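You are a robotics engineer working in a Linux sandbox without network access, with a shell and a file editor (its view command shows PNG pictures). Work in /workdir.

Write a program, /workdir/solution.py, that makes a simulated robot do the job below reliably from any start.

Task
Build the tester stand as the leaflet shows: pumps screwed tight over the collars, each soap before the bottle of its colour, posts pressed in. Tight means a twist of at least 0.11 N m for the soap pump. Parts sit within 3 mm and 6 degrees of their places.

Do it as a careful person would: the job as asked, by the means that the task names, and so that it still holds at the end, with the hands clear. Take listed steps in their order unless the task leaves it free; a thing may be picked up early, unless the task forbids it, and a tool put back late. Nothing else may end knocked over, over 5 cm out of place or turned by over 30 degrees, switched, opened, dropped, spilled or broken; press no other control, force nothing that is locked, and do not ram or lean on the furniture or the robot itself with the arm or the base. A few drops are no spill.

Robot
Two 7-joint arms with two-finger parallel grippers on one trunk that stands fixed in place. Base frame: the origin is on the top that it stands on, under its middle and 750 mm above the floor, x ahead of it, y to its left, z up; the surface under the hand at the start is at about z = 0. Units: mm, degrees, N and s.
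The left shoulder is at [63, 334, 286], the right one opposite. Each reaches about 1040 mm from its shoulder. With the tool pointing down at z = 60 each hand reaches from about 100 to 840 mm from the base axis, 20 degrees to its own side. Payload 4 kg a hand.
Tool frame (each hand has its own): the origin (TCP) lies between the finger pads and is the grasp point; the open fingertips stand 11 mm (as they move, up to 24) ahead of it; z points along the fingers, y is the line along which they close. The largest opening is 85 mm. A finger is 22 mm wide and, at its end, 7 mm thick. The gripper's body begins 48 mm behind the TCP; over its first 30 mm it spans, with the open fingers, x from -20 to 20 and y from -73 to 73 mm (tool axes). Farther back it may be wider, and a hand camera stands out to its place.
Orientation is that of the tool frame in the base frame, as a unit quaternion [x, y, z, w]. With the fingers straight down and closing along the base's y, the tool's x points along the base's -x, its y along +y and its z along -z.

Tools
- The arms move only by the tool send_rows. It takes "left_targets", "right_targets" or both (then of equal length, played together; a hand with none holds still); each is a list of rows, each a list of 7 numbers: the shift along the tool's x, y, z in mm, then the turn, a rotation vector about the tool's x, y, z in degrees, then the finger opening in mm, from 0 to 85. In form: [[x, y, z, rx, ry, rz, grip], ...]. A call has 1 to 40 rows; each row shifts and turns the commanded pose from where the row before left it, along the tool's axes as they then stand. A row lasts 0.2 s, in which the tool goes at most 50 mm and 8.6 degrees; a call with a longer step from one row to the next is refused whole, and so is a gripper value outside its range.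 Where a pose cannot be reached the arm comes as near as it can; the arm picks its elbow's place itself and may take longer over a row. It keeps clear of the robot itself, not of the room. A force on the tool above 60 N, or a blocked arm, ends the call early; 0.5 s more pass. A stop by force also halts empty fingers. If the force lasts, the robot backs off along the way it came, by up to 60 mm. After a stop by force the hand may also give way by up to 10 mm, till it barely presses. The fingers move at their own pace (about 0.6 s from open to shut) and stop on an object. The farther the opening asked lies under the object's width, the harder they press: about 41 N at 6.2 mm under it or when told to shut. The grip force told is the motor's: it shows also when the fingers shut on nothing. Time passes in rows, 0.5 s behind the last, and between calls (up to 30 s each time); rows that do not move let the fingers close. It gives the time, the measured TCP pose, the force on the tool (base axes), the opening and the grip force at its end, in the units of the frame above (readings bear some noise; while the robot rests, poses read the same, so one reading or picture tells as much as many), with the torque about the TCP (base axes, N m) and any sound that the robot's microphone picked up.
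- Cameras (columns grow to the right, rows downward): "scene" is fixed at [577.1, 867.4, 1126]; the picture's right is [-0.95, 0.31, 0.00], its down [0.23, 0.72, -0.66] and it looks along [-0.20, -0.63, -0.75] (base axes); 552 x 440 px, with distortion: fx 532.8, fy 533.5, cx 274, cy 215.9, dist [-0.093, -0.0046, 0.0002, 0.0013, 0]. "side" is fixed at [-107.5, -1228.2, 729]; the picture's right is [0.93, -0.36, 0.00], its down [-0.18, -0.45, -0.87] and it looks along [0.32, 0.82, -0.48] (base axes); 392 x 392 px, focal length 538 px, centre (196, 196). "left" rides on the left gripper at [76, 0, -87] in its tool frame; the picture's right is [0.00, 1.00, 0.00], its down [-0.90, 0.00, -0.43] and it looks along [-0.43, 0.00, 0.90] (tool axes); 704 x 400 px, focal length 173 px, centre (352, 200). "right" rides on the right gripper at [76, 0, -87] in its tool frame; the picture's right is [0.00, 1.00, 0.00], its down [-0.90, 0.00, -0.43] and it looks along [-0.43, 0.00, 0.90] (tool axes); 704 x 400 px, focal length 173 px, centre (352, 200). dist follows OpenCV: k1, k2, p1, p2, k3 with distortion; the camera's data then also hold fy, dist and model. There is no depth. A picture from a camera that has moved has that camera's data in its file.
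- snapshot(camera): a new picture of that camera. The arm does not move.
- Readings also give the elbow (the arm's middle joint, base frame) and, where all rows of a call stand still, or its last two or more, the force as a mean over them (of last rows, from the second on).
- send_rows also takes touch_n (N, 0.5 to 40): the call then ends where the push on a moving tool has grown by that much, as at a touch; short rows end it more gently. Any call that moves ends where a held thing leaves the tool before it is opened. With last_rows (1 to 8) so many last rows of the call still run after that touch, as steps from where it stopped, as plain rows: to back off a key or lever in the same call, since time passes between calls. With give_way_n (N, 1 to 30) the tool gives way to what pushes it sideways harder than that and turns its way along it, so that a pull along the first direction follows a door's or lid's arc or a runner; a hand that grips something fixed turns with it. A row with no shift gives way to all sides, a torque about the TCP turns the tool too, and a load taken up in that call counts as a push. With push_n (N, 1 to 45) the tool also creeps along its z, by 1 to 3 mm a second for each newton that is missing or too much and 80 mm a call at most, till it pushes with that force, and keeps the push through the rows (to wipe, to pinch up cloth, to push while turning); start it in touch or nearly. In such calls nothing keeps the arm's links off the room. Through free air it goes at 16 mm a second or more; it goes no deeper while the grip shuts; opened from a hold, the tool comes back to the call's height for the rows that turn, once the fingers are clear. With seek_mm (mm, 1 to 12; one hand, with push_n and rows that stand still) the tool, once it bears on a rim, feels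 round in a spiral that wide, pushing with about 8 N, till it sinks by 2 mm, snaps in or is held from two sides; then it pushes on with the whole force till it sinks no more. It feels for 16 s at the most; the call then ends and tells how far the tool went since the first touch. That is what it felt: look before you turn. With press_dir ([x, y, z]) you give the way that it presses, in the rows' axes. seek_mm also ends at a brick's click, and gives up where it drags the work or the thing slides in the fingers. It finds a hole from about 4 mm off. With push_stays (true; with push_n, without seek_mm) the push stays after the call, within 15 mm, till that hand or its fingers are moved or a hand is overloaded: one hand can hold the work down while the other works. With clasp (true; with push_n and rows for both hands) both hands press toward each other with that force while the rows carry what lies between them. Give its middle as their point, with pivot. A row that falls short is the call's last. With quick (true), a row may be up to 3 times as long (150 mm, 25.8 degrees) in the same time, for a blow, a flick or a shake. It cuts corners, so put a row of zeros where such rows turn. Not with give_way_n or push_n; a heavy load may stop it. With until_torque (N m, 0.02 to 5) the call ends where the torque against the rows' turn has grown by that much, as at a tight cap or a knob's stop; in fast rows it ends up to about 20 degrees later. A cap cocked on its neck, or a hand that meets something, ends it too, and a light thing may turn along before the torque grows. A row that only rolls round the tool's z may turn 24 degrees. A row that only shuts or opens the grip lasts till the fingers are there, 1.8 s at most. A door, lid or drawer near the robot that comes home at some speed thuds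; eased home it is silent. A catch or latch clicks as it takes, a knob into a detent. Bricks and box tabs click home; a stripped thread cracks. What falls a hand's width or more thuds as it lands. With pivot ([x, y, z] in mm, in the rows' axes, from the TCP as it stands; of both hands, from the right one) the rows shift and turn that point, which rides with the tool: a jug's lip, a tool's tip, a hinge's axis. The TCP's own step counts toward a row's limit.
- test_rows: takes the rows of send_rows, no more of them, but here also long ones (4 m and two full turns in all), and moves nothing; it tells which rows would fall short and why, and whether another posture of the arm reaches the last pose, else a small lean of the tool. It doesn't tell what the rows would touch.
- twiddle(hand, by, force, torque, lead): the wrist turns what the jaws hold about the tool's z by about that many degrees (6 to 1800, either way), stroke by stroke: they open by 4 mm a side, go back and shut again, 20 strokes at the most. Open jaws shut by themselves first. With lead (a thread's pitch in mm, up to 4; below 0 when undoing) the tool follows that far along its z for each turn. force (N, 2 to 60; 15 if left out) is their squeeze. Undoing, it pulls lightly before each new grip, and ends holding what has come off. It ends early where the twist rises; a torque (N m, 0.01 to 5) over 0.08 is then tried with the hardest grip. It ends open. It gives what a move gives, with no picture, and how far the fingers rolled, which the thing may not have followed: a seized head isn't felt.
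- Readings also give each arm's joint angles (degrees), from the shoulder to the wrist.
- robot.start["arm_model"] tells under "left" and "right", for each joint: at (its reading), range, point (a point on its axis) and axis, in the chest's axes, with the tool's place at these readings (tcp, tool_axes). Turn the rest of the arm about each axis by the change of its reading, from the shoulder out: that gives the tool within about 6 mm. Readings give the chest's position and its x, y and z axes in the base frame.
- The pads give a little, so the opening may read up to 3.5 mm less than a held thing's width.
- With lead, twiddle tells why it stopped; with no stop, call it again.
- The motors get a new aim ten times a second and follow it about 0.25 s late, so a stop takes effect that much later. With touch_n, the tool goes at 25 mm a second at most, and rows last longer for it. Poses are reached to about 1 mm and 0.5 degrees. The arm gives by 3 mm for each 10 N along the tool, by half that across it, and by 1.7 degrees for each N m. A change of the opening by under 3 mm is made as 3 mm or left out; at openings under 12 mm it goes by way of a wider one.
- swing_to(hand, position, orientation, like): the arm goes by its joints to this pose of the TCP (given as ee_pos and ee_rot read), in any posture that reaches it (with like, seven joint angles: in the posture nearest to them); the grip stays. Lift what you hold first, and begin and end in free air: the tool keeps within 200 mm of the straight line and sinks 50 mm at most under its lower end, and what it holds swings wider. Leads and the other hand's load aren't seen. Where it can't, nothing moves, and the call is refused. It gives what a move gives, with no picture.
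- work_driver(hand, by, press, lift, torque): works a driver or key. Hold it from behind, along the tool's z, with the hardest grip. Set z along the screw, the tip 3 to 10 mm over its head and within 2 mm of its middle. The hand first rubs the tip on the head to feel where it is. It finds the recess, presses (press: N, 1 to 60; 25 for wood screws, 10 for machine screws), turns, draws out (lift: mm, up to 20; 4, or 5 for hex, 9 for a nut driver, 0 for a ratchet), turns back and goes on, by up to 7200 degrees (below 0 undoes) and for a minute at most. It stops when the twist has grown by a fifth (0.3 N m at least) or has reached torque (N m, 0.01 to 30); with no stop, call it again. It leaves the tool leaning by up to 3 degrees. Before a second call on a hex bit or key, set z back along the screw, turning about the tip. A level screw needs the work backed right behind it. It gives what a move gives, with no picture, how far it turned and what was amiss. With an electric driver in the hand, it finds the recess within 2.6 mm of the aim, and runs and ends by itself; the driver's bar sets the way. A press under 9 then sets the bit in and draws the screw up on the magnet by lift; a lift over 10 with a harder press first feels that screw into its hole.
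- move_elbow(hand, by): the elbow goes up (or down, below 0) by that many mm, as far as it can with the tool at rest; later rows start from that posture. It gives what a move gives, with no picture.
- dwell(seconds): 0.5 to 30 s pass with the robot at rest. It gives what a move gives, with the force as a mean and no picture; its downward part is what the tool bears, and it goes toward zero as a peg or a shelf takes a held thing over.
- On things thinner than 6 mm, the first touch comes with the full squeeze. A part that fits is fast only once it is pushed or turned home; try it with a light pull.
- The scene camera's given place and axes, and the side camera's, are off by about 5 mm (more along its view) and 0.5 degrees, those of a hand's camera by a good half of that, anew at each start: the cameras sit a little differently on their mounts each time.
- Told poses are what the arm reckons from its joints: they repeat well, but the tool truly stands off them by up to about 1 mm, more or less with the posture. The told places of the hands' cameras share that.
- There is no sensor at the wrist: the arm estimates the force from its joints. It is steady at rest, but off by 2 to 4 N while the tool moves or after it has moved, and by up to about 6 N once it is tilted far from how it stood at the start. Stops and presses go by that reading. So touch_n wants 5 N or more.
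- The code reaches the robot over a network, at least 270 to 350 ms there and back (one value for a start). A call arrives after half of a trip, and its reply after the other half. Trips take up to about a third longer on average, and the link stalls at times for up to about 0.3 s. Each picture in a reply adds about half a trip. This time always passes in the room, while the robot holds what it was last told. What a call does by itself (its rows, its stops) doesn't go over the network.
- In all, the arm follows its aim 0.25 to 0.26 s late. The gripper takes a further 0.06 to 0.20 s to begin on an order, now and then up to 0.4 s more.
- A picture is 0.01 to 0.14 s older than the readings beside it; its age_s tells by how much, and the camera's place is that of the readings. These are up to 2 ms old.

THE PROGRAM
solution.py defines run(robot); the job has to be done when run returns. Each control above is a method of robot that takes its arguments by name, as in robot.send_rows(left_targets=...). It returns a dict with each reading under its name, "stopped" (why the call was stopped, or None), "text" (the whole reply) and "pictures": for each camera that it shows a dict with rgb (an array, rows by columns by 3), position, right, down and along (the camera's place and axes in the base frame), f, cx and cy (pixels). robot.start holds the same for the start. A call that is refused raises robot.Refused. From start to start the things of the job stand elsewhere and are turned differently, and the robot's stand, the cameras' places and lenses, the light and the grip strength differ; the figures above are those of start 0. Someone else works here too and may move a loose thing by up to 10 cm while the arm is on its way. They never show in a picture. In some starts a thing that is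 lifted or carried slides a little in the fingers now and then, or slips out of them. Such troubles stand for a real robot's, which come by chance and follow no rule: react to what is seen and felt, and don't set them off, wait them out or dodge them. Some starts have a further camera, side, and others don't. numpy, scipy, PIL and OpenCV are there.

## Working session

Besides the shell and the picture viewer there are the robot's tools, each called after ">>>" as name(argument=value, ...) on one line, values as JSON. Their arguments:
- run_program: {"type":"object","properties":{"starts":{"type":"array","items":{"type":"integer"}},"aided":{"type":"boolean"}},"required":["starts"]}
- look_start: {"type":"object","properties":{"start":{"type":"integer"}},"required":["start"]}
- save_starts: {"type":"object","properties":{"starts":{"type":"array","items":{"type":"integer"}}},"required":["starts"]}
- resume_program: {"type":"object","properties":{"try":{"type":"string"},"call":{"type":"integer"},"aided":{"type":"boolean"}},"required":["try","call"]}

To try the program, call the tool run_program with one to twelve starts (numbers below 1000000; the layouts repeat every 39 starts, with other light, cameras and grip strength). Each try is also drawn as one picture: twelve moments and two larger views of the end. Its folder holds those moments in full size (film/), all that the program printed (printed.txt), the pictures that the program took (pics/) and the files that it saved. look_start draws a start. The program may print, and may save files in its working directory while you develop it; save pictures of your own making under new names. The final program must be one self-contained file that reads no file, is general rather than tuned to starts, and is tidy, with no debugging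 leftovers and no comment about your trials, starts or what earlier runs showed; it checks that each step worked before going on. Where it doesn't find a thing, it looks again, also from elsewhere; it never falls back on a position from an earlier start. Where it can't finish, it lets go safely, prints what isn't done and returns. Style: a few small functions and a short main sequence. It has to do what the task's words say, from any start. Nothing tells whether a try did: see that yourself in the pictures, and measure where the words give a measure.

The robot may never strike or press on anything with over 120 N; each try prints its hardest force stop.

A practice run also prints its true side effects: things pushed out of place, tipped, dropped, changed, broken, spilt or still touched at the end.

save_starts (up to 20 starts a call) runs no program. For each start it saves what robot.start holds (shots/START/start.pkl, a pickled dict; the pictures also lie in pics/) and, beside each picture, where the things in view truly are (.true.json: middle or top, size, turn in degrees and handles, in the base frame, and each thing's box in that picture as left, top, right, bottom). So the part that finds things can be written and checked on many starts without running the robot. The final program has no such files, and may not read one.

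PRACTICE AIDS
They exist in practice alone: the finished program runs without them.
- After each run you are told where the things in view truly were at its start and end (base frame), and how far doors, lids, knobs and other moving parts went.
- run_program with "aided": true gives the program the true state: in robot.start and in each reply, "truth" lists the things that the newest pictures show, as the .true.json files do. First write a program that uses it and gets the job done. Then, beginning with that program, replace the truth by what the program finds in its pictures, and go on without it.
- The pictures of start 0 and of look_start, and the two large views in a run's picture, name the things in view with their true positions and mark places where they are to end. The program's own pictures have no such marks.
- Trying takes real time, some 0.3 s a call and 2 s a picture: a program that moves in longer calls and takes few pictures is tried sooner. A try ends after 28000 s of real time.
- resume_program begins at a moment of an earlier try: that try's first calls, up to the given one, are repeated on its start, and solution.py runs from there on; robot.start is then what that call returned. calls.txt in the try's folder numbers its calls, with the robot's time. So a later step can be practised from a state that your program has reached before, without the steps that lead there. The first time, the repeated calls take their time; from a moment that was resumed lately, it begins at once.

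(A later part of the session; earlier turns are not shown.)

>>> run_program(starts=[1060,1108,1151,1192,1242,1251,1302,1343,1394,1414,1471,1488], aided=false)

```text
start 1060: the program ran to its end; ended at 1778 s after 575 calls; force stops 0; side effects: none; picture: runs/039_start1060/film.png
truly, at the start (base frame, mm): tester stand base middle [395.0, -17.0, 18.0], turned -91.0 degrees; ginger tester bottle middle [384.0, 440.0, 46.0], turned 171.0 degrees; tester collar middle [425.0, 358.0, 5.0], turned 74.0 degrees; soap dish middle [320.0, -304.0, 9.0], turned -107.0 degrees; round ginger soap middle [388.0, -412.0, 11.0], turned -159.0 degrees; lotus tester bottle middle [244.0, 172.0, 46.0], turned 108.0 degrees; tester collar middle [444.0, 458.0, 5.0], turned 88.0 degrees; soap dish middle [192.0, -134.0, 9.0], turned 85.0 degrees; round lotus soap middle [208.0, -332.0, 11.0], turned -29.0 degrees; seaweed tester bottle middle [352.0, 270.0, 46.0], turned 162.0 degrees; tester collar middle [422.0, 200.0, 5.0], turned 44.0 degrees; soap dish middle [307.0, -474.0, 9.0], turned 69.0 degrees; round seaweed soap middle [401.0, -297.0, 11.0], turned 104.0 degrees; scent strip holder middle [168.0, -488.0, 37.0], turned 3.0 degrees; hand care sign middle [534.0, -361.0, 36.0], turned -94.0 degrees; soap pump middle [241.0, 432.0, 12.0], turned -137.0 degrees
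truly, at the end (base frame, mm): tester stand base middle [395.0, -17.0, 18.0], turned -91.0 degrees; ginger tester bottle middle [414.0, 89.0, 58.0], turned 91.0 degrees; tester collar middle [414.0, 16.0, 87.0], turned 12.0 degrees; soap dish middle [333.0, 17.0, 21.0], turned 59.0 degrees; round ginger soap middle [333.0, 90.0, 28.0], turned -139.0 degrees; lotus tester bottle middle [414.0, 17.0, 58.0], turned -179.0 degrees; tester collar middle [413.0, -55.0, 87.0], turned 81.0 degrees; soap dish middle [333.0, 89.0, 21.0], turned -8.0 degrees; round lotus soap middle [333.0, 17.0, 28.0], turned 172.0 degrees; seaweed tester bottle middle [413.0, -55.0, 58.0], turned -179.0 degrees; tester collar middle [414.0, 89.0, 87.0], turned 114.0 degrees; soap dish middle [331.0, -55.0, 21.0], turned -117.0 degrees; round seaweed soap middle [331.0, -55.0, 28.0], turned 114.0 degrees; scent strip holder middle [413.0, -130.0, 49.0], turned 43.0 degrees; hand care sign middle [474.0, -18.0, 167.0], turned -91.0 degrees; soap pump middle [410.0, 89.0, 76.0], turned -89.0 degrees
dish at [-106, -62]: the fingers did not get hold of the dish
all steps are done

start 1108: the program ran to its end; ended at 1947 s after 599 calls; force stops 0; side effects: none; picture: runs/039_start1108/film.png
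truly, at the start (base frame, mm): tester stand base middle [385.0, 98.0, 18.0], turned -87.0 degrees; ginger tester bottle middle [141.0, 426.0, 46.0], turned -150.0 degrees; tester collar middle [136.0, 275.0, 5.0], turned 179.0 degrees; soap dish middle [319.0, -166.0, 9.0], turned 79.0 degrees; round ginger soap middle [445.0, -213.0, 11.0], turned 163.0 degrees; lotus tester bottle middle [603.0, 567.0, 46.0], turned 117.0 degrees; tester collar middle [214.0, 206.0, 5.0], turned -35.0 degrees; soap dish middle [632.0, -251.0, 9.0], turned -27.0 degrees; round lotus soap middle [679.0, -159.0, 11.0], turned -132.0 degrees; seaweed tester bottle middle [331.0, 471.0, 46.0], turned -9.0 degrees; tester collar middle [241.0, 324.0, 5.0], turned -145.0 degrees; soap dish middle [295.0, -405.0, 9.0], turned 90.0 degrees; round seaweed soap middle [140.0, -202.0, 11.0], turned -102.0 degrees; scent strip holder middle [182.0, -1.0, 37.0], turned -28.0 degrees; hand care sign middle [526.0, -235.0, 36.0], turned -78.0 degrees; soap pump middle [290.0, 417.0, 12.0], turned 96.0 degrees
truly, at the end (base frame, mm): tester stand base middle [385.0, 98.0, 18.0], turned -87.0 degrees; ginger tester bottle middle [399.0, 205.0, 58.0], turned -176.0 degrees; tester collar middle [402.0, 132.0, 87.0], turned -154.0 degrees; soap dish middle [321.0, 130.0, 21.0], turned 166.0 degrees; round ginger soap middle [318.0, 202.0, 28.0], turned 100.0 degrees; lotus tester bottle middle [403.0, 133.0, 58.0], turned 94.0 degrees; tester collar middle [400.0, 204.0, 87.0], turned 55.0 degrees; soap dish middle [317.0, 202.0, 21.0], turned 90.0 degrees; round lotus soap middle [322.0, 130.0, 28.0], turned 123.0 degrees; seaweed tester bottle middle [406.0, 61.0, 58.0], turned 4.0 degrees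; tester collar middle [406.0, 61.0, 87.0], turned -68.0 degrees; soap dish middle [324.0, 58.0, 21.0], turned -120.0 degrees; round seaweed soap middle [324.0, 58.0, 28.0], turned -145.0 degrees; scent strip holder middle [410.0, -13.0, 49.0], turned -70.0 degrees; hand care sign middle [465.0, 101.0, 167.0], turned -87.0 degrees; soap pump middle [398.0, 133.0, 76.0], turned -86.0 degrees
all steps are done

start 1151: the program ran to its end; ended at 2211 s after 749 calls; force stops 0; side effects: none; picture: runs/039_start1151/film.png
truly, at the start (base frame, mm): tester stand base middle [402.0, 142.0, 18.0], turned -91.0 degrees; ginger tester bottle middle [410.0, 584.0, 46.0], turned 6.0 degrees; tester collar middle [265.0, 593.0, 5.0], turned 145.0 degrees; soap dish middle [268.0, -150.0, 9.0], turned 81.0 degrees; round ginger soap middle [156.0, -278.0, 11.0], turned -127.0 degrees; lotus tester bottle middle [293.0, 474.0, 46.0], turned -71.0 degrees; tester collar middle [253.0, 272.0, 5.0], turned 61.0 degrees; soap dish middle [196.0, 60.0, 9.0], turned 17.0 degrees; round lotus soap middle [451.0, -300.0, 11.0], turned -111.0 degrees; seaweed tester bottle middle [190.0, 175.0, 46.0], turned -80.0 degrees; tester collar middle [316.0, 337.0, 5.0], turned -170.0 degrees; soap dish middle [405.0, -224.0, 9.0], turned -92.0 degrees; round seaweed soap middle [114.0, 40.0, 11.0], turned -93.0 degrees; scent strip holder middle [449.0, -104.0, 37.0], turned -19.0 degrees; hand care sign middle [547.0, -206.0, 36.0], turned -68.0 degrees; soap pump middle [542.0, 460.0, 55.0], turned -90.0 degrees
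truly, at the end (base frame, mm): tester stand base middle [401.0, 142.0, 18.0], turned -91.0 degrees; ginger tester bottle middle [422.0, 247.0, 58.0], turned 0.0 degrees; tester collar middle [423.0, 247.0, 87.0], turned 60.0 degrees; soap dish middle [338.0, 104.0, 21.0], turned 105.0 degrees; round ginger soap middle [341.0, 251.0, 28.0], turned 81.0 degrees; lotus tester bottle middle [421.0, 175.0, 58.0], turned -89.0 degrees; tester collar middle [421.0, 176.0, 87.0], turned 148.0 degrees; soap dish middle [340.0, 250.0, 21.0], turned -29.0 degrees; round lotus soap middle [339.0, 178.0, 28.0], turned 2.0 degrees; seaweed tester bottle middle [420.0, 103.0, 58.0], turned -1.0 degrees; tester collar middle [420.0, 104.0, 87.0], turned 107.0 degrees; soap dish middle [339.0, 177.0, 21.0], turned 2.0 degrees; round seaweed soap middle [339.0, 104.0, 28.0], turned -147.0 degrees; scent strip holder middle [419.0, 30.0, 49.0], turned -38.0 degrees; hand care sign middle [479.0, 140.0, 167.0], turned -91.0 degrees; soap pump middle [418.0, 248.0, 76.0], turned -93.0 degrees
pump at [-34, 19]: no hand gets at the pump
pump at [38, 19]: the pump is not where it was
pump at [38, 19]: the pump is not where it was
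pump at [38, 19]: the pump is not where it was
dish at [38, -62]: the dish slipped out of the fingers
yellow soap at [-106, -62]: the fingers did not get hold of the yellow soap
not done: [pump at [38, 19]]

start 1192: the program ran to its end; ended at 1919 s after 599 calls; force stops 0; side effects: none; picture: runs/039_start1192/film.png
truly, at the start (base frame, mm): tester stand base middle [417.0, -64.0, 18.0], turned 94.0 degrees; ginger tester bottle middle [114.0, 109.0, 46.0], turned -136.0 degrees; tester collar middle [172.0, 29.0, 5.0], turned 112.0 degrees; soap dish middle [158.0, -78.0, 9.0], turned 15.0 degrees; round ginger soap middle [341.0, -330.0, 11.0], turned -145.0 degrees; lotus tester bottle middle [354.0, 321.0, 46.0], turned -115.0 degrees; tester collar middle [240.0, -54.0, 5.0], turned 29.0 degrees; soap dish middle [441.0, -476.0, 9.0], turned -3.0 degrees; round lotus soap middle [249.0, -415.0, 11.0], turned -92.0 degrees; seaweed tester bottle middle [339.0, 234.0, 46.0], turned -69.0 degrees; tester collar middle [597.0, 270.0, 5.0], turned -35.0 degrees; soap dish middle [313.0, -530.0, 9.0], turned -150.0 degrees; round seaweed soap middle [468.0, -327.0, 11.0], turned 5.0 degrees; scent strip holder middle [159.0, -293.0, 37.0], turned 154.0 degrees; hand care sign middle [537.0, -402.0, 36.0], turned -94.0 degrees; soap pump middle [296.0, 276.0, 43.0], turned 35.0 degrees
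truly, at the end (base frame, mm): tester stand base middle [417.0, -64.0, 18.0], turned 94.0 degrees; ginger tester bottle middle [406.0, -172.0, 58.0], turned 96.0 degrees; tester collar middle [406.0, -171.0, 87.0], turned 127.0 degrees; soap dish middle [487.0, -166.0, 21.0], turned 24.0 degrees; round ginger soap middle [487.0, -166.0, 28.0], turned -146.0 degrees; lotus tester bottle middle [400.0, -100.0, 58.0], turned -84.0 degrees; tester collar middle [401.0, -99.0, 87.0], turned 45.0 degrees; soap dish middle [482.0, -95.0, 21.0], turned 117.0 degrees; round lotus soap middle [482.0, -94.0, 28.0], turned -99.0 degrees; seaweed tester bottle middle [395.0, -28.0, 58.0], turned -176.0 degrees; tester collar middle [395.0, -28.0, 87.0], turned -151.0 degrees; soap dish middle [477.0, -21.0, 21.0], turned -98.0 degrees; round seaweed soap middle [477.0, -21.0, 28.0], turned 145.0 degrees; scent strip holder middle [390.0, 46.0, 49.0], turned 144.0 degrees; hand care sign middle [338.0, -69.0, 167.0], turned 94.0 degrees; soap pump middle [410.0, -171.0, 76.0], turned 94.0 degrees
pink soap at [-34, -62]: the fingers did not get hold of the pink soap
all steps are done

start 1242: the program ran to its end; ended at 2562 s after 791 calls; force stops 0; side effects: none; picture: runs/039_start1242/film.png
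truly, at the start (base frame, mm): tester stand base middle [250.0, 48.0, 18.0], turned -45.0 degrees; ginger tester bottle middle [695.0, 424.0, 46.0], turned -87.0 degrees; tester collar middle [350.0, 525.0, 5.0], turned -26.0 degrees; soap dish middle [310.0, -186.0, 9.0], turned -96.0 degrees; round ginger soap middle [425.0, -180.0, 11.0], turned 141.0 degrees; lotus tester bottle middle [246.0, 438.0, 46.0], turned -34.0 degrees; tester collar middle [149.0, 293.0, 5.0], turned 139.0 degrees; soap dish middle [188.0, -205.0, 9.0], turned 133.0 degrees; round lotus soap middle [213.0, -315.0, 11.0], turned 145.0 degrees; seaweed tester bottle middle [538.0, 528.0, 46.0], turned -149.0 degrees; tester collar middle [386.0, 273.0, 5.0], turned 49.0 degrees; soap dish middle [335.0, -286.0, 9.0], turned -41.0 degrees; round seaweed soap middle [211.0, -458.0, 11.0], turned -6.0 degrees; scent strip holder middle [363.0, -377.0, 37.0], turned -25.0 degrees; hand care sign middle [563.0, -285.0, 36.0], turned -85.0 degrees; soap pump middle [283.0, 480.0, 12.0], turned -118.0 degrees
truly, at the end (base frame, mm): tester stand base middle [250.0, 48.0, 18.0], turned -45.0 degrees; ginger tester bottle middle [189.0, 138.0, 58.0], turned 45.0 degrees; tester collar middle [240.0, 87.0, 87.0], turned -166.0 degrees; soap dish middle [131.0, 79.0, 21.0], turned 36.0 degrees; round ginger soap middle [131.0, 81.0, 28.0], turned -77.0 degrees; lotus tester bottle middle [239.0, 86.0, 58.0], turned -134.0 degrees; tester collar middle [291.0, 35.0, 87.0], turned -134.0 degrees; soap dish middle [182.0, 28.0, 21.0], turned 6.0 degrees; round lotus soap middle [183.0, 29.0, 28.0], turned 24.0 degrees; seaweed tester bottle middle [290.0, 35.0, 58.0], turned -134.0 degrees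; tester collar middle [189.0, 137.0, 87.0], turned 178.0 degrees; soap dish middle [232.0, -22.0, 21.0], turned 50.0 degrees; round seaweed soap middle [231.0, -22.0, 28.0], turned -150.0 degrees; scent strip holder middle [448.0, -117.0, 20.0], turned -30.0 degrees; hand care sign middle [306.0, 104.0, 167.0], turned 135.0 degrees; soap pump middle [185.0, 134.0, 76.0], turned -49.0 degrees
holder at [112, 19]: the holder slipped out of the fingers
holder at [112, 19]: the holder is not where it was
not done: [holder at [112, 19]]

start 1251: the program ran to its end; ended at 1723 s after 559 calls; force stops 0; side effects: none; picture: runs/039_start1251/film.png
truly, at the start (base frame, mm): tester stand base middle [397.0, -350.0, 18.0], turned -93.0 degrees; ginger tester bottle middle [153.0, 4.0, 46.0], turned -84.0 degrees; tester collar middle [121.0, -124.0, 5.0], turned -9.0 degrees; soap dish middle [223.0, -310.0, 9.0], turned 141.0 degrees; round ginger soap middle [402.0, -723.0, 11.0], turned 172.0 degrees; lotus tester bottle middle [649.0, -106.0, 46.0], turned 75.0 degrees; tester collar middle [217.0, 92.0, 5.0], turned -14.0 degrees; soap dish middle [169.0, -738.0, 9.0], turned 94.0 degrees; round lotus soap middle [127.0, -608.0, 11.0], turned 137.0 degrees; seaweed tester bottle middle [375.0, -116.0, 46.0], turned 16.0 degrees; tester collar middle [271.0, -118.0, 5.0], turned 104.0 degrees; soap dish middle [387.0, -618.0, 9.0], turned 169.0 degrees; round seaweed soap middle [170.0, -427.0, 11.0], turned 122.0 degrees; scent strip holder middle [278.0, -581.0, 37.0], turned -173.0 degrees; hand care sign middle [504.0, -663.0, 36.0], turned -90.0 degrees; soap pump middle [556.0, 154.0, 12.0], turned 2.0 degrees
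truly, at the end (base frame, mm): tester stand base middle [397.0, -350.0, 18.0], turned -93.0 degrees; ginger tester bottle middle [422.0, -246.0, 58.0], turned 178.0 degrees; tester collar middle [413.0, -389.0, 87.0], turned -84.0 degrees; soap dish middle [332.0, -385.0, 21.0], turned 10.0 degrees; round ginger soap middle [340.0, -242.0, 28.0], turned -66.0 degrees; lotus tester bottle middle [418.0, -317.0, 58.0], turned -2.0 degrees; tester collar middle [422.0, -246.0, 87.0], turned 2.0 degrees; soap dish middle [341.0, -241.0, 21.0], turned -159.0 degrees; round lotus soap middle [338.0, -313.0, 28.0], turned 136.0 degrees; seaweed tester bottle middle [414.0, -389.0, 58.0], turned -2.0 degrees; tester collar middle [418.0, -318.0, 87.0], turned 79.0 degrees; soap dish middle [337.0, -313.0, 21.0], turned -83.0 degrees; round seaweed soap middle [333.0, -383.0, 28.0], turned 70.0 degrees; scent strip holder middle [410.0, -464.0, 49.0], turned -135.0 degrees; hand care sign middle [476.0, -355.0, 167.0], turned -94.0 degrees; soap pump middle [409.0, -389.0, 76.0], turned -91.0 degrees
teal soap at [38, -62]: the fingers did not get hold of the teal soap
all steps are done

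start 1302: the program ran to its end; ended at 1755 s after 560 calls; force stops 0; side effects: none; picture: runs/039_start1302/film.png
truly, at the start (base frame, mm): tester stand base middle [350.0, -115.0, 18.0], turned -87.0 degrees; ginger tester bottle middle [228.0, 117.0, 46.0], turned -110.0 degrees; tester collar middle [174.0, -25.0, 5.0], turned -179.0 degrees; soap dish middle [68.0, -138.0, 9.0], turned 137.0 degrees; round ginger soap middle [335.0, -379.0, 11.0], turned 55.0 degrees; lotus tester bottle middle [100.0, 206.0, 46.0], turned 106.0 degrees; tester collar middle [153.0, 100.0, 5.0], turned 165.0 degrees; soap dish middle [451.0, -399.0, 9.0], turned -7.0 degrees; round lotus soap middle [329.0, -563.0, 11.0], turned 2.0 degrees; seaweed tester bottle middle [273.0, 228.0, 46.0], turned -4.0 degrees; tester collar middle [181.0, 206.0, 5.0], turned -36.0 degrees; soap dish middle [126.0, -426.0, 9.0], turned -109.0 degrees; round seaweed soap middle [240.0, -364.0, 11.0], turned 140.0 degrees; scent strip holder middle [382.0, -488.0, 37.0], turned -54.0 degrees; hand care sign middle [534.0, -425.0, 36.0], turned -90.0 degrees; soap pump middle [294.0, 264.0, 13.0], turned 177.0 degrees
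truly, at the end (base frame, mm): tester stand base middle [350.0, -115.0, 18.0], turned -87.0 degrees; ginger tester bottle middle [363.0, -8.0, 58.0], turned 95.0 degrees; tester collar middle [367.0, -80.0, 87.0], turned 159.0 degrees; soap dish middle [281.0, -13.0, 21.0], turned 69.0 degrees; round ginger soap middle [282.0, -12.0, 28.0], turned 89.0 degrees; lotus tester bottle middle [367.0, -80.0, 58.0], turned -175.0 degrees; tester collar middle [364.0, -7.0, 87.0], turned -153.0 degrees; soap dish middle [286.0, -85.0, 21.0], turned -153.0 degrees; round lotus soap middle [288.0, -85.0, 28.0], turned 151.0 degrees; seaweed tester bottle middle [372.0, -152.0, 58.0], turned 5.0 degrees; tester collar middle [371.0, -152.0, 87.0], turned -35.0 degrees; soap dish middle [289.0, -156.0, 21.0], turned 65.0 degrees; round seaweed soap middle [291.0, -156.0, 28.0], turned -174.0 degrees; scent strip holder middle [376.0, -226.0, 49.0], turned 67.0 degrees; hand care sign middle [430.0, -110.0, 167.0], turned -87.0 degrees; soap pump middle [363.0, -80.0, 76.0], turned -90.0 degrees
all steps are done

start 1343: the program ran to its end; ended at 1840 s after 589 calls; force stops 0; side effects: none; picture: runs/039_start1343/film.png
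truly, at the start (base frame, mm): tester stand base middle [398.0, -8.0, 18.0], turned -92.0 degrees; ginger tester bottle middle [593.0, 370.0, 46.0], turned 35.0 degrees; tester collar middle [397.0, 397.0, 5.0], turned -35.0 degrees; soap dish middle [347.0, -361.0, 9.0], turned -168.0 degrees; round ginger soap middle [316.0, -446.0, 11.0], turned -108.0 degrees; lotus tester bottle middle [628.0, 279.0, 46.0], turned -27.0 degrees; tester collar middle [310.0, 443.0, 5.0], turned -138.0 degrees; soap dish middle [168.0, -40.0, 9.0], turned -31.0 degrees; round lotus soap middle [236.0, 52.0, 11.0], turned -118.0 degrees; seaweed tester bottle middle [151.0, 66.0, 46.0], turned 171.0 degrees; tester collar middle [245.0, 168.0, 5.0], turned -139.0 degrees; soap dish middle [294.0, -238.0, 9.0], turned -68.0 degrees; round seaweed soap middle [192.0, -316.0, 11.0], turned -114.0 degrees; scent strip holder middle [620.0, -269.0, 37.0], turned 71.0 degrees; hand care sign middle [478.0, -347.0, 36.0], turned -121.0 degrees; soap pump middle [410.0, 232.0, 12.0], turned -5.0 degrees
truly, at the end (base frame, mm): tester stand base middle [398.0, -8.0, 18.0], turned -92.0 degrees; ginger tester bottle middle [421.0, 97.0, 58.0], turned 89.0 degrees; tester collar middle [421.0, 98.0, 87.0], turned -18.0 degrees; soap dish middle [334.0, -44.0, 21.0], turned -10.0 degrees; round ginger soap middle [339.0, 101.0, 28.0], turned -51.0 degrees; lotus tester bottle middle [418.0, 25.0, 58.0], turned -90.0 degrees; tester collar middle [418.0, 25.0, 87.0], turned 163.0 degrees; soap dish middle [340.0, 100.0, 21.0], turned 39.0 degrees; round lotus soap middle [337.0, 28.0, 28.0], turned -134.0 degrees; seaweed tester bottle middle [415.0, -47.0, 58.0], turned 179.0 degrees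; tester collar middle [416.0, -46.0, 87.0], turned -58.0 degrees; soap dish middle [336.0, 27.0, 21.0], turned 125.0 degrees; round seaweed soap middle [334.0, -44.0, 28.0], turned -178.0 degrees; scent strip holder middle [413.0, -120.0, 49.0], turned -179.0 degrees; hand care sign middle [477.0, -12.0, 167.0], turned -92.0 degrees; soap pump middle [413.0, 25.0, 76.0], turned -90.0 degrees
yellow bottle at [-106, 19]: the yellow bottle slipped out of the fingers
teal bottle at [38, 19]: the teal bottle does not go into its place
all steps are done

start 1394: the program ran to its end; ended at 2154 s after 661 calls; force stops 0; side effects: none; picture: runs/039_start1394/film.png
truly, at the start (base frame, mm): tester stand base middle [405.0, -45.0, 18.0], turned -92.0 degrees; ginger tester bottle middle [592.0, 353.0, 46.0], turned -25.0 degrees; tester collar middle [380.0, 216.0, 5.0], turned -93.0 degrees; soap dish middle [396.0, -352.0, 9.0], turned -64.0 degrees; round ginger soap middle [599.0, -400.0, 11.0], turned -144.0 degrees; lotus tester bottle middle [358.0, 388.0, 46.0], turned 6.0 degrees; tester collar middle [171.0, 221.0, 5.0], turned -164.0 degrees; soap dish middle [394.0, -477.0, 9.0], turned 11.0 degrees; round lotus soap middle [360.0, -258.0, 11.0], turned 54.0 degrees; seaweed tester bottle middle [150.0, 101.0, 46.0], turned -137.0 degrees; tester collar middle [220.0, 392.0, 5.0], turned -112.0 degrees; soap dish middle [306.0, -553.0, 9.0], turned 154.0 degrees; round seaweed soap middle [291.0, -253.0, 11.0], turned 24.0 degrees; scent strip holder middle [164.0, -158.0, 37.0], turned -13.0 degrees; hand care sign middle [522.0, -346.0, 36.0], turned -89.0 degrees; soap pump middle [502.0, 423.0, 68.0], turned -153.0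 degrees
truly, at the end (base frame, mm): tester stand base middle [405.0, -45.0, 18.0], turned -92.0 degrees; ginger tester bottle middle [427.0, 60.0, 58.0], turned -91.0 degrees; tester collar middle [428.0, 61.0, 87.0], turned -49.0 degrees; soap dish middle [344.0, -10.0, 21.0], turned 41.0 degrees; round ginger soap middle [346.0, 62.0, 28.0], turned 168.0 degrees; lotus tester bottle middle [425.0, -12.0, 58.0], turned 0.0 degrees; tester collar middle [425.0, -12.0, 87.0], turned -86.0 degrees; soap dish middle [345.0, 61.0, 21.0], turned 19.0 degrees; round lotus soap middle [345.0, -10.0, 28.0], turned 147.0 degrees; seaweed tester bottle middle [423.0, -84.0, 58.0], turned 180.0 degrees; tester collar middle [424.0, -84.0, 87.0], turned 104.0 degrees; soap dish middle [342.0, -81.0, 21.0], turned -59.0 degrees; round seaweed soap middle [342.0, -82.0, 28.0], turned -56.0 degrees; scent strip holder middle [421.0, -159.0, 49.0], turned -2.0 degrees; hand care sign middle [485.0, -47.0, 167.0], turned 88.0 degrees; soap pump middle [422.0, 61.0, 76.0], turned -96.0 degrees
pump at [38, 19]: the pump slipped out of the fingers
all steps are done

start 1414: the program ran to its end; ended at 2314 s after 711 calls; force stops 0; side effects: none; picture: runs/039_start1414/film.png
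truly, at the start (base frame, mm): tester stand base middle [429.0, 79.0, 18.0], turned -90.0 degrees; ginger tester bottle middle [695.0, 553.0, 46.0], turned 135.0 degrees; tester collar middle [215.0, 332.0, 5.0], turned -105.0 degrees; soap dish middle [149.0, -167.0, 9.0], turned -48.0 degrees; round ginger soap middle [369.0, -254.0, 11.0], turned -176.0 degrees; lotus tester bottle middle [183.0, 413.0, 46.0], turned -142.0 degrees; tester collar middle [225.0, 146.0, 5.0], turned -148.0 degrees; soap dish middle [174.0, -25.0, 9.0], turned -98.0 degrees; round lotus soap middle [245.0, -166.0, 11.0], turned -27.0 degrees; seaweed tester bottle middle [182.0, 230.0, 46.0], turned 83.0 degrees; tester collar middle [387.0, 342.0, 5.0], turned 163.0 degrees; soap dish middle [374.0, -334.0, 9.0], turned -4.0 degrees; round seaweed soap middle [404.0, -178.0, 11.0], turned -73.0 degrees; scent strip holder middle [586.0, -158.0, 37.0], turned -96.0 degrees; hand care sign middle [481.0, -221.0, 36.0], turned -88.0 degrees; soap pump middle [192.0, 334.0, 13.0], turned 74.0 degrees
truly, at the end (base frame, mm): tester stand base middle [429.0, 79.0, 18.0], turned -90.0 degrees; ginger tester bottle middle [448.0, 185.0, 58.0], turned -89.0 degrees; tester collar middle [448.0, 42.0, 87.0], turned -42.0 degrees; soap dish middle [366.0, 113.0, 21.0], turned 155.0 degrees; round ginger soap middle [367.0, 185.0, 28.0], turned 178.0 degrees; lotus tester bottle middle [448.0, 113.0, 58.0], turned 2.0 degrees; tester collar middle [448.0, 185.0, 87.0], turned -90.0 degrees; soap dish middle [366.0, 185.0, 21.0], turned 12.0 degrees; round lotus soap middle [366.0, 113.0, 28.0], turned -94.0 degrees; seaweed tester bottle middle [448.0, 41.0, 58.0], turned 2.0 degrees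; tester collar middle [447.0, 113.0, 87.0], turned 154.0 degrees; soap dish middle [366.0, 41.0, 21.0], turned 159.0 degrees; round seaweed soap middle [367.0, 41.0, 28.0], turned -151.0 degrees; scent strip holder middle [449.0, -33.0, 49.0], turned 25.0 degrees; hand care sign middle [508.0, 79.0, 167.0], turned -90.0 degrees; soap pump middle [443.0, 184.0, 76.0], turned -89.0 degrees
pink bottle at [-34, 19]: the pink bottle slipped out of the fingers
pink bottle at [-34, 19]: the pink bottle slipped out of the fingers
teal bottle at [38, 19]: the teal bottle slipped out of the fingers
dish at [-106, -62]: the dish slipped out of the fingers
all steps are done

start 1471: the program ran to its end; ended at 1867 s after 559 calls; force stops 0; side effects: none; picture: runs/039_start1471/film.png
truly, at the start (base frame, mm): tester stand base middle [418.0, -152.0, 18.0], turned -91.0 degrees; ginger tester bottle middle [253.0, -101.0, 46.0], turned 8.0 degrees; tester collar middle [698.0, 145.0, 5.0], turned 133.0 degrees; soap dish middle [323.0, -637.0, 9.0], turned 36.0 degrees; round ginger soap middle [277.0, -510.0, 11.0], turned -113.0 degrees; lotus tester bottle middle [164.0, 54.0, 46.0], turned -144.0 degrees; tester collar middle [433.0, 235.0, 5.0], turned -101.0 degrees; soap dish middle [567.0, -538.0, 9.0], turned -154.0 degrees; round lotus soap middle [574.0, -412.0, 11.0], turned 7.0 degrees; tester collar middle [333.0, 59.0, 5.0], turned -1.0 degrees; soap dish middle [383.0, -544.0, 9.0], turned -154.0 degrees; round seaweed soap middle [398.0, -360.0, 11.0], turned -61.0 degrees; scent strip holder middle [255.0, -219.0, 37.0], turned 10.0 degrees; hand care sign middle [478.0, -456.0, 36.0], turned -94.0 degrees; soap pump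 middle [338.0, 173.0, 12.0], turned -148.0 degrees; soap pump middle [311.0, 244.0, 15.0], turned 138.0 degrees
truly, at the end (base frame, mm): tester stand base middle [418.0, -152.0, 18.0], turned -91.0 degrees; ginger tester bottle middle [438.0, -46.0, 58.0], turned -90.0 degrees; tester collar middle [436.0, -191.0, 87.0], turned 171.0 degrees; soap dish middle [355.0, -189.0, 21.0], turned 91.0 degrees; round ginger soap middle [357.0, -46.0, 28.0], turned -45.0 degrees; lotus tester bottle middle [437.0, -118.0, 58.0], turned -179.0 degrees; tester collar middle [437.0, -119.0, 87.0], turned -88.0 degrees; soap dish middle [356.0, -46.0, 21.0], turned -145.0 degrees; round lotus soap middle [357.0, -117.0, 28.0], turned -57.0 degrees; seaweed tester bottle middle [436.0, -190.0, 58.0], turned -179.0 degrees; tester collar middle [438.0, -47.0, 87.0], turned 33.0 degrees; soap dish middle [355.0, -116.0, 21.0], turned -49.0 degrees; round seaweed soap middle [355.0, -189.0, 28.0], turned -65.0 degrees; scent strip holder middle [436.0, -265.0, 49.0], turned -63.0 degrees; hand care sign middle [497.0, -155.0, 167.0], turned 89.0 degrees; soap pump middle [434.0, -46.0, 76.0], turned -90.0 degrees
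all steps are done

start 1488: the program ran to its end; ended at 1816 s after 582 calls; force stops 0; side effects: none; picture: runs/039_start1488/film.png
truly, at the start (base frame, mm): tester stand base middle [416.0, -44.0, 18.0], turned -88.0 degrees; ginger tester bottle middle [210.0, 365.0, 46.0], turned 119.0 degrees; tester collar middle [266.0, -37.0, 5.0], turned 106.0 degrees; soap dish middle [169.0, -89.0, 9.0], turned 46.0 degrees; round ginger soap middle [405.0, -438.0, 11.0], turned -22.0 degrees; lotus tester bottle middle [625.0, 235.0, 46.0], turned -101.0 degrees; tester collar middle [338.0, 420.0, 5.0], turned 20.0 degrees; soap dish middle [205.0, -292.0, 9.0], turned -21.0 degrees; round lotus soap middle [425.0, -526.0, 11.0], turned -151.0 degrees; seaweed tester bottle middle [310.0, 315.0, 46.0], turned -28.0 degrees; tester collar middle [160.0, 200.0, 5.0], turned -166.0 degrees; soap dish middle [196.0, -447.0, 9.0], turned 90.0 degrees; round seaweed soap middle [680.0, -344.0, 11.0], turned 158.0 degrees; scent strip holder middle [329.0, -399.0, 37.0], turned -38.0 degrees; hand care sign middle [498.0, -385.0, 36.0], turned -87.0 degrees; soap pump middle [324.0, 289.0, 14.0], turned 129.0 degrees
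truly, at the end (base frame, mm): tester stand base middle [416.0, -44.0, 18.0], turned -88.0 degrees; ginger tester bottle middle [432.0, 63.0, 58.0], turned 2.0 degrees; tester collar middle [432.0, 62.0, 87.0], turned 88.0 degrees; soap dish middle [351.0, 61.0, 21.0], turned 129.0 degrees; round ginger soap middle [351.0, 60.0, 28.0], turned -31.0 degrees; lotus tester bottle middle [434.0, -9.0, 58.0], turned -177.0 degrees; tester collar middle [435.0, -81.0, 87.0], turned -107.0 degrees; soap dish middle [352.0, -13.0, 21.0], turned -173.0 degrees; round lotus soap middle [353.0, -11.0, 28.0], turned -150.0 degrees; seaweed tester bottle middle [435.0, -82.0, 58.0], turned 2.0 degrees; tester collar middle [434.0, -11.0, 87.0], turned -85.0 degrees; soap dish middle [354.0, -85.0, 21.0], turned -85.0 degrees; round seaweed soap middle [353.0, -84.0, 28.0], turned -96.0 degrees; scent strip holder middle [438.0, -155.0, 49.0], turned 49.0 degrees; hand care sign middle [495.0, -42.0, 167.0], turned -88.0 degrees; soap pump middle [427.0, 63.0, 76.0], turned -89.0 degrees
all steps are done
```

```bash
cd /workdir; cat dev/end38.py; ls runs/039_start1151 runs/039_start1151/film; ls runs/039_start1151/pics | wc -l; cat runs/039_start1151/printed.txt; cat runs/039_start1242/printed.txt
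```

```text
from end37 import check
D={612:"359 83 -90|378 189 1 378 117 -89 378 45 -89|378 189 378 117 378 46|297 189 297 45 296 117|297 190 297 117 297 45|379 -29|439 84 -90|374 117 -89",
654:"355 -17 -89|373 89 92 374 18 -88 375 -55 -178|374 90 374 18 374 -55|291 89 291 17 293 -56|292 87 292 17 293 -58|376 -129|434 -16 91|369 89 -87",
694:"352 0 -90|371 107 -90 371 34 91 372 -37 0|372 -37 370 107 370 34|289 33 289 107 290 -38|290 106 289 34 290 -39|372 -111|432 1 -90|367 -37 -90",
734:"413 -56 -88|430 50 -178 431 -21 93 433 -93 3|434 -93 431 -21 430 51|348 48 350 -23 352 -95|348 48 350 -23 352 -96|436 -167|492 -52 -88|426 -22 -89",
774:"250 48 -45|189 137 46 239 86 -135 290 35 -134|240 86 290 34 189 138|131 80 181 29 232 -23|129 82 181 29 231 -22|342 -17|305 104 135|185 134 -45",
814:"400 50 -90|419 156 92 419 84 -178 419 12 -89|419 84 419 12 420 156|338 157 338 12 338 84|338 157 337 84 337 15|420 -62|479 50 90|414 84 -87",
854:"388 134 -86|400 241 -85 404 169 95 409 97 -86|404 170 409 97 399 240|319 236 328 91 324 164|321 237 323 165 328 92|414 24|467 139 -86|404 97 -88",
894:"239 143 10.5|132 142 -79 203 155 102 273 168 -169|203 156 272 168 132 143|218 74 147 62 289 87|146 62 216 76 288 89|346 182|227 221 10|203 150 10",
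935:"413 135 -94|440 240 177 434 168 87 429 96 -93|434 167 440 239 429 96|348 101 359 246 353 173|358 246 355 174 347 101|424 23|492 129 -94|435 240 -95",
943:"395 -17 -91|414 88 90 414 17 -90 413 -55 91|414 17 413 -55 415 89|332 18 332 89 331 -55|334 91 334 18 332 -55|413 -130|534 -361 -94|410 89 -91",
988:"346 163 91|330 56 2 328 129 -87 326 201 -177|330 56 329 129 325 201|409 202 412 59 410 130|411 60 409 131 408 203|325 275|267 161 -89|333 129 97",
1028:"338 88 -92|361 193 178 358 121 -91 356 50 179|356 50 359 121 361 193|280 197 277 125 275 53|281 195 278 124 276 52|354 -25|418 85 -92|351 50 -95"}
check(D)
runs/039_start1151:
calls.txt
film
film.png
pics
printed.txt
solution.py

runs/039_start1151/film:
00_0s.png
01_51s.png
02_146s.png
03_224s.png
04_317s.png
05_506s.png
06_709s.png
07_1106s.png
08_1314s.png
09_1565s.png
10_1929s.png
11_2211s.png
494
pump at [-34, 19]: no hand gets at the pump
pump at [38, 19]: the pump is not where it was
pump at [38, 19]: the pump is not where it was
pump at [38, 19]: the pump is not where it was
dish at [38, -62]: the dish slipped out of the fingers
yellow soap at [-106, -62]: the fingers did not get hold of the yellow soap
not done: [pump at [38, 19]]
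holder at [112, 19]: the holder slipped out of the fingers
holder at [112, 19]: the holder is not where it was
not done: [holder at [112, 19]]
```

View /workdir/runs/039_start1151/film.png

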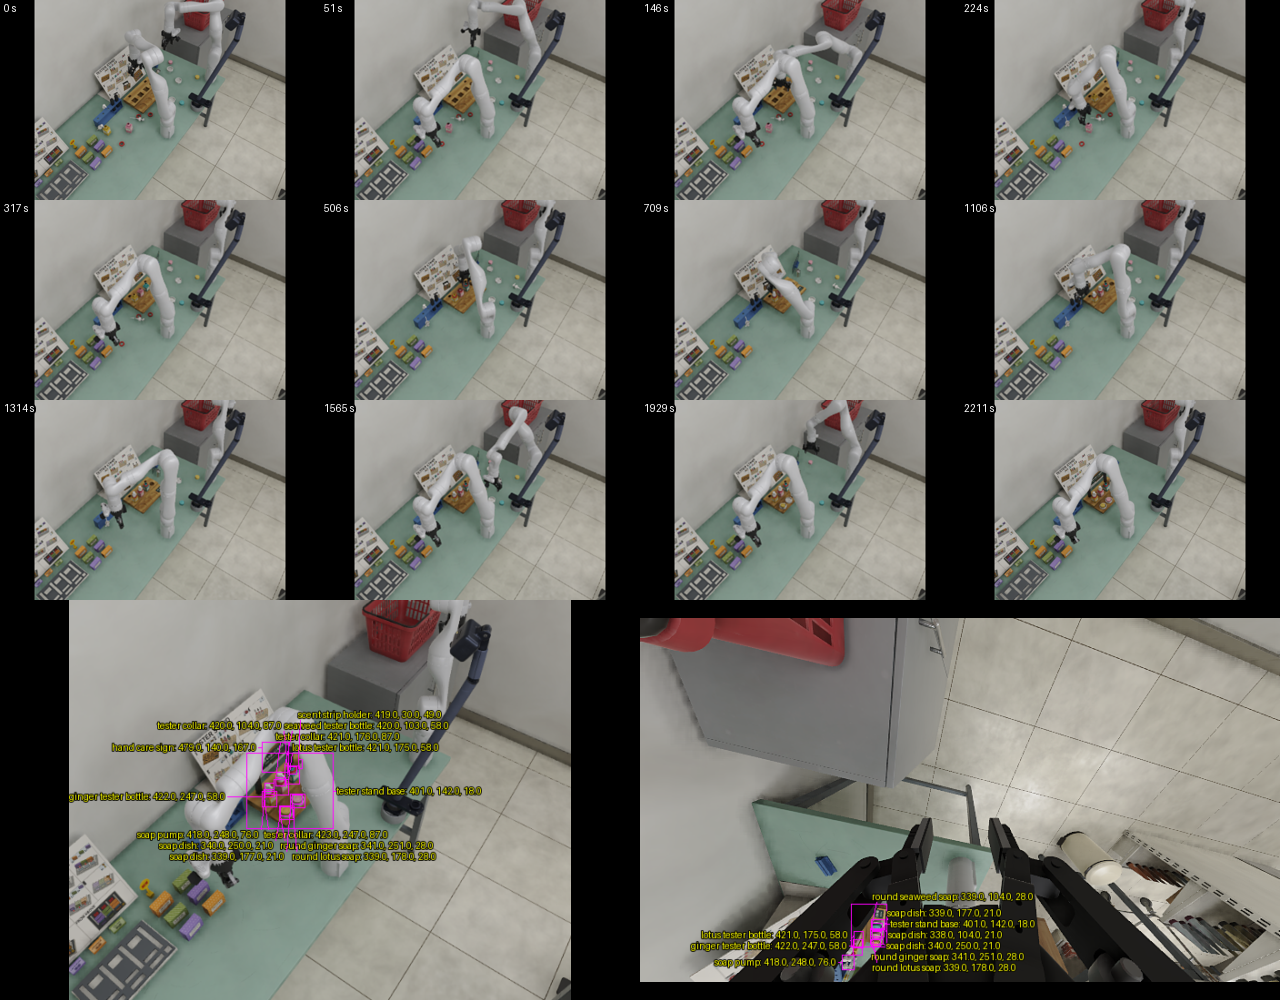

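View /workdir/runs/039_start1242/film.png

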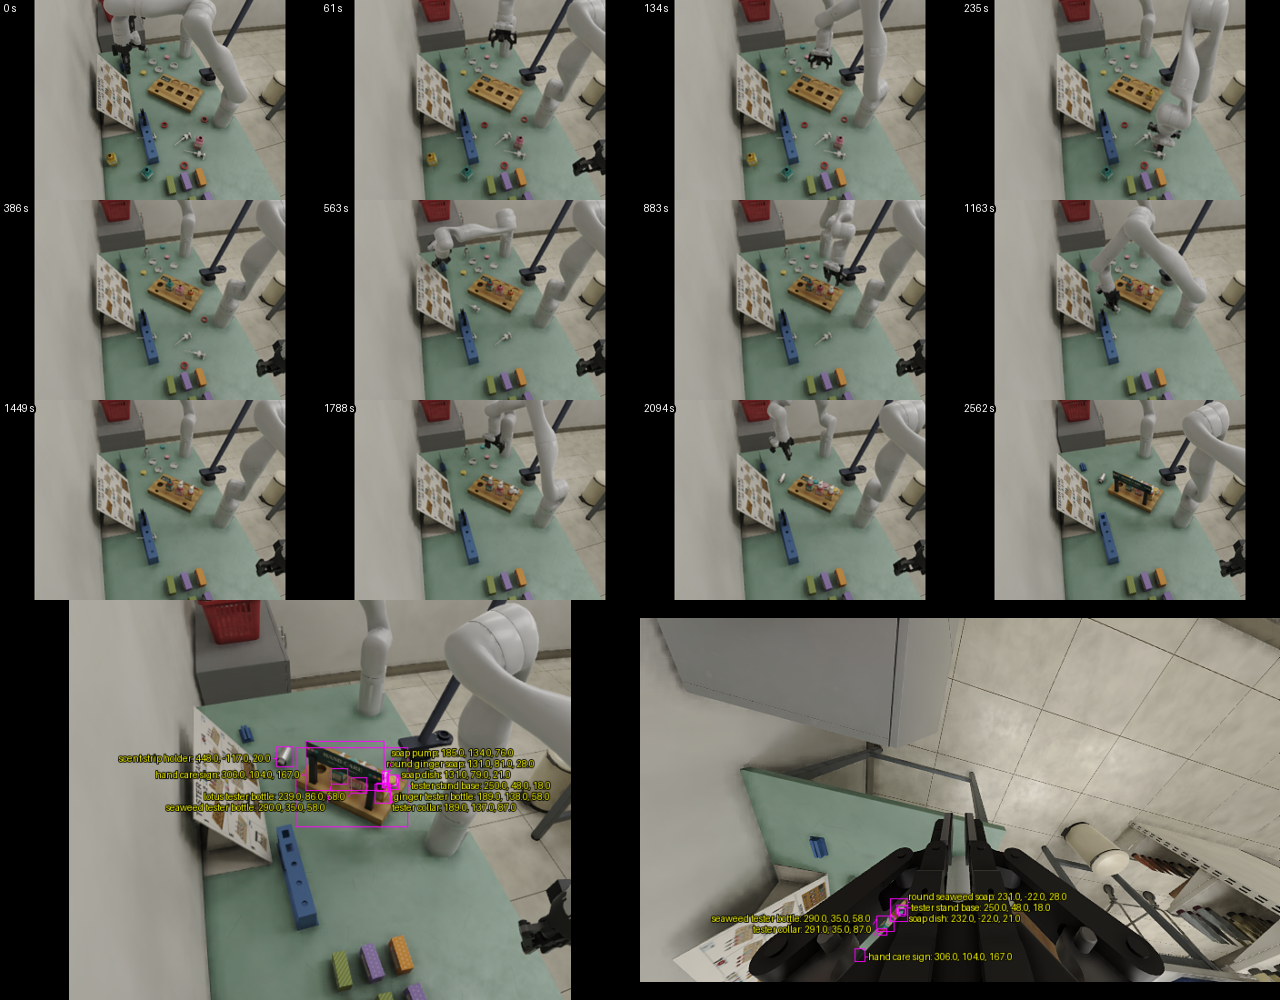

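```bash
cd /workdir; python3 - <<'E'
import glob,os,time,collections
B=collections.defaultdict(list)
for d in sorted(glob.glob('runs/0[23]*_start*')):
    if not os.path.exists(d+'/calls.txt'): continue
    p=sorted(os.path.getmtime(f) for f in glob.glob(d+'/pics/*.png'))
    if not p: continue
    B[d[5:8]].append((len(open(d+'/calls.txt').readlines()),len(p),round((p[-1]-p[0])/60),round((os.path.getmtime(d+'/film.png')-os.path.getmtime(d+'/solution.py'))/60) if os.path.exists(d+'/film.png') else None))
for k,v in B.items(): print(k,len(v),v[:4])
E
grep -n "def hover" -A32 src/h_job.py; grep -n "^def search" -A24 src/g_world.py;  grep -n "^def review" -A22 src/g_world.py; grep -n "^def find(" -A32 src/g_world.py; grep -n "^def judge" -A26 src/*.py | cut -d- -f3-; sed -n 1,14p src/g_world.py; sed -n 58,75p src/d_search.py
```

```text
020 2 [(2, 4, 0, -29967887), (2, 4, 0, -29967887)]
021 2 [(9, 5, 0, -29967889), (9, 5, 0, -29967889)]
022 1 [(29, 14, 0, -29967891)]
023 1 [(810, 215, 0, -29967927)]
024 12 [(267, 73, 0, -29968000), (229, 64, 0, -29968000), (257, 64, 0, -29968000), (233, 65, 0, -29968001)]
025 12 [(658, 157, 0, -29968079), (603, 141, 0, -29968078), (635, 147, 0, -29968078), (646, 157, 0, -29968077)]
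026 12 [(28, 14, 0, -29968156), (28, 14, 0, -29968156), (59, 29, 0, -29968156), (28, 14, 0, -29968157)]
027 9 [(28, 14, 0, -29968171), (28, 14, 0, -29968172), (28, 14, 0, -29968172), (28, 14, 0, -29968172)]
028 12 [(659, 148, 0, -29968183), (726, 206, 0, -29968183), (650, 187, 0, -29968184), (766, 208, 0, -29968184)]
029 1 [(214, 6, 0, -29968262)]
030 1 [(305, 17, 0, -29968272)]
031 12 [(578, 146, 0, -29968335), (614, 157, 0, -29968334), (561, 136, 0, -29968335), (578, 145, 0, -29968334)]
032 12 [(577, 141, 0, -29968393), (570, 150, 0, -29968393), (595, 160, 0, -29968393), (639, 166, 0, -29968393)]
033 1 [(365, 10, 0, -29968499)]
034 1 [(577, 6, 0, -29968530)]
035 9 [(590, 158, 0, -29968559), (548, 141, 0, -29968559), (626, 152, 0, -29968559), (34, 17, 0, -29968558)]
036 12 [(546, 148, 0, -29968649), (516, 136, 0, -29968649), (603, 164, 0, -29968649), (739, 173, 0, -29968650)]
037 12 [(655, 151, 0, -29968726), (644, 151, 0, -29968727), (678, 190, 0, -29968726), (577, 152, 0, -29968727)]
038 12 [(587, 150, 0, -29968817), (566, 146, 0, -29968819), (782, 178, 0, -29968817), (821, 159, 0, -29968818)]
039 12 [(575, 154, 0, -29968933), (599, 157, 0, -29968934), (749, 247, 0, -29968934), (599, 158, 0, -29968935)]
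21:def hover(world, thing, choose):
22-    """Brings a hand just over the thing, looking on the way down; gives the plan that choose makes for it."""
23-    views, plan = [], choose()
24-    for rise in (130, 50, 50, 50, 50, 50):
25-        if plan.cost == np.inf:
26-            break
27-        arm, before = plan.arm, thing.centre
28-        arm.opening = 85.0
29-        sides = thing.kind == "sign" or rise < 100 and (thing.kind == "post" or not stands(thing.T))
30-        fresh = look_from(world, arm, plan.pick, plan.pick[2, 3] + rise, sides)
31-        if not find(world, thing, fresh, world.area(before, 150)):
32-            raise Trouble(f"the {thing} is not where it was")
33-        steady = norm(thing.centre - before) < 10
34-        views = views * int(steady) + fresh
35-        thing.T = judge(thing, thing.T, world.covers(views, thing))[1]
36-        plan = choose()
37-        note("plan", thing, thing.T, plan.cost, plan.arm and plan.arm.hand, plan.pick, plan.put, plan.width)
38-        if rise < 100 and steady and plan.arm is arm:
39-            if norm((plan.pick - arm.T)[:2, 3]) < 15 and norm((plan.pick - arm.T)[:3, :3]) < 0.4:
40-                return plan
41-    raise Trouble(f"no hand gets at the {thing}")
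42-
43-
44-def descend(arm, T, step, touch):
45-    """Lines the tool up over the pose and lowers it there, or till it touches; tells how far it stayed short."""
46-    above = at_height(T, arm.T[2, 3])
47-    arm.follow(line(arm.T, above, 10, 4) + line(above, T, step), touch_n=touch)
48-    return arm.T[2, 3] - T[2, 3]
49-
50-
51-def lift(arm, rise):
52-    """Draws the held thing straight up, unless something holds it back."""
53-    if arm.move(shifted(arm.T, rise * UP), 4, touch_n=9):
234:def search(world, things):
235-    """Searches till the things are known: first where they were last, then all over the table."""
236-    for thing in things:
237-        if thing.T is None and thing.last is not None:
238-            review(world, thing.last)
239-    for rows in [((180, 480), 130, 425), ((80, 330, 580), 60, 370), ((220, 420, 640), 180, 330)]:
240-        if any(thing.T is None for thing in things):
241-            survey(world, *rows)
242-
243-
244-def carry_along(world, before):
245-    """Moves all that is placed on the base as the base has moved."""
246-    for thing in world.things:
247-        if thing.placed:
248-            thing.T = world.base.T @ inv(before) @ thing.T
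249-
250-
251-def track(world, views, carriers):
252-    """Follows the base, and the parts that carry the next one; tells whether they are about where they were."""
253-    base, group = world.base, [world.base, *carriers]
254-    before = [thing.T for thing in group]
255-    sights = [(thing, view, cover) for thing in group for view, cover in world.covers(views, thing).items()]
256-
257-    def place(x):
258-        for thing, T in zip(group, before):
226:def review(world, point):
227-    """Looks from several sides at the surroundings of a point and finds the loose things there anew."""
228-    views = look_around(world, point + np.vstack([circle(120, 0, n=4), [0, 0, 0]]), 320)
229-    near = [thing for thing in world.loose() if thing.T is None or norm((thing.centre - point)[:2]) < 160]
230-    for thing in sorted(near, key=lambda thing: thing.T is None) + near:
231-        find(world, thing, views, world.area(point, 260))
232-
233-
234-def search(world, things):
235-    """Searches till the things are known: first where they were last, then all over the table."""
236-    for thing in things:
237-        if thing.T is None and thing.last is not None:
238-            review(world, thing.last)
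239-    for rows in [((180, 480), 130, 425), ((80, 330, 580), 60, 370), ((220, 420, 640), 180, 330)]:
240-        if any(thing.T is None for thing in things):
241-            survey(world, *rows)
242-
243-
244-def carry_along(world, before):
245-    """Moves all that is placed on the base as the base has moved."""
246-    for thing in world.things:
247-        if thing.placed:
248-            thing.T = world.base.T @ inv(before) @ thing.T
75:def find(world, thing, views, area):
76-    """Finds the thing in the views, where it was or else in the area; tells whether it did."""
77-    covers, least = world.covers(views, thing), LEAST_MERIT[thing.kind]
78-    rough = [thing.T] * (thing.T is not None) + likely_poses(world, thing, covers)
79-    fits = [(0, np.eye(4))] + [credit(world, thing, T, covers) for T in rough]
80-    if thing.T is not None:
81-        thing.last = thing.centre
82-    for count in (8, 14) if thing.kind != "leaflet" else ():
83-        if max(merit for merit, _ in fits) > min(1.8 * least, 0.45):
84-            break
85-        if thing.last is not None:  # it may lie on the base
86-            area = area * [1, 1, 0] - Relief([world.base]).gaps(area[:, :, None] * [1, 1, 0], [0])[0][..., None] * UP
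87-        rough = guesses(thing, covers, area, count)
88-        rough += [T @ pose(yaw=180) for T in rough if thing is world.base]
89-        fits += [credit(world, thing, T, covers) for T in rough if world.on_table(apply(T, thing.middle))]
90-
91-    def trust(fit):
92-        moved = thing.T is not None and norm(apply(fit[1], thing.middle) - thing.centre) > 40
93-        return fit[0] > least, fit[0] * (0.6 if moved else 1)
94-
95-    merit, T = max(fits, key=trust)
96-    note("find", thing, merit, T, "moved", norm(T[:3, 3] - thing.T[:3, 3]) if thing.T is not None else None, len(fits))
97-    thing.T = T if merit > least else None
98-    return merit > least
99-
100-
101-def calibrate(world, views):
102-    """Finds how each hand's camera truly sits, from the finger pads and, once it is known, the base."""
103-    base = world.base.T
104-    sights = [(Thing("pads", view.tool), view, np.int16(np.where(view.rim, FAR, -FAR)))
105-              for view in views if view.opening > 84]
106-    if base is not None:
107-        sights += [(world.base, view, cover) for view, cover in world.covers(views, world.base).items()
src/d_search.py:104:def judge(thing, T, covers):
    """Fits the thing from a rough pose, to far and to near edges; gives the better fit's merit (0 to 1) and pose."""
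    thing, fits = Thing(thing.kind, T, thing.colour), []
    near, free = nearest(covers, thing.centre), not stands(T)
    for reaches in (8, 5, 3, 2, 2), (3, 2, 2):
        thing.T = T
        match = refine(thing, near, [4, 4, 4 * free, 5 * free, 5 * free, 6], reaches)
        fits.append((match * max(contrast(thing, thing.T[None], near)[0], 0), thing.T))
    merit, thing.T = fits[1] if fits[1][0] > 1.1 * fits[0][0] else fits[0]
    if free:
        bed(thing, near)
    share = 0.45 if thing.kind == "post" and free else 1  # the rack leaves no more than this of a post in sight
    return share * merit, thing.T


# ---------------------------------------------------------------- knowing the table

SCENTS = ("yellow", "pink", "teal")
LEAST_MERIT = {"base": 0.3, "leaflet": 0.2, "rack": 0.2, "post": 0.07, "foot": 0.1, "sign": 0.08, "carton": 0.15,
               "bottle": 0.12, "dish": 0.3, "holder": 0.3, "soap": 0.3, "collar": 0.25, "pump": 0.22, "flag": 0.1}
PROPS = {"pump": {"rack", "bottle"}, "sign": {"foot", "post"}}  # what these things need to stay upright
STOCK = ([("base", None), ("leaflet", None), ("leaflet", None), ("rack", None), ("post", None), ("post", None),
          ("foot", None), ("sign", None)] + [("carton", colour) for colour in ("purple", "green", "orange")] * 2
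         + [("bottle", colour) for colour in SCENTS] + [("dish", None)] * 3 + [("holder", None)]
         + [("soap", colour) for colour in SCENTS] + [("collar", None)] * 3 + [("pump", None)] * 3 + [("flag", None)])



RESTS = {  # how things may rest: the height of their origin, their pitch and roll, and how free height and pitch are
    "pump": [(14.4, 90, 0, 2, 8), (45, 60, 0, 25, 25), (86, 0, 0, 2, 8)],
    "post": [(4, 0, 0, 0, 0)], "sign": [(5, 0, 0, 0, 0)],
}
FALLEN = {  # how they may also rest after a fall
    "bottle": [(20, 90, 0, 4, 8)], "holder": [(20, 90, 0, 4, 8)], "soap": [(19.5, 90, 0, 2, 4)],
    "post": [(11, 90, 0, 4, 6), (8, 90, 90, 4, 6)], "collar": [(5, 0, 0, 5, 25)], "dish": [(6, 0, 0, 6, 25)],
}


def stands(T):
    """Whether a pose is upright on the table, or in a rack on it."""
    return T[2, 2] > 0.9999 and T[2, 3] < 5.5


def guesses(thing, covers, area, count=8):
    """Rough poses for the thing in the area."""
```

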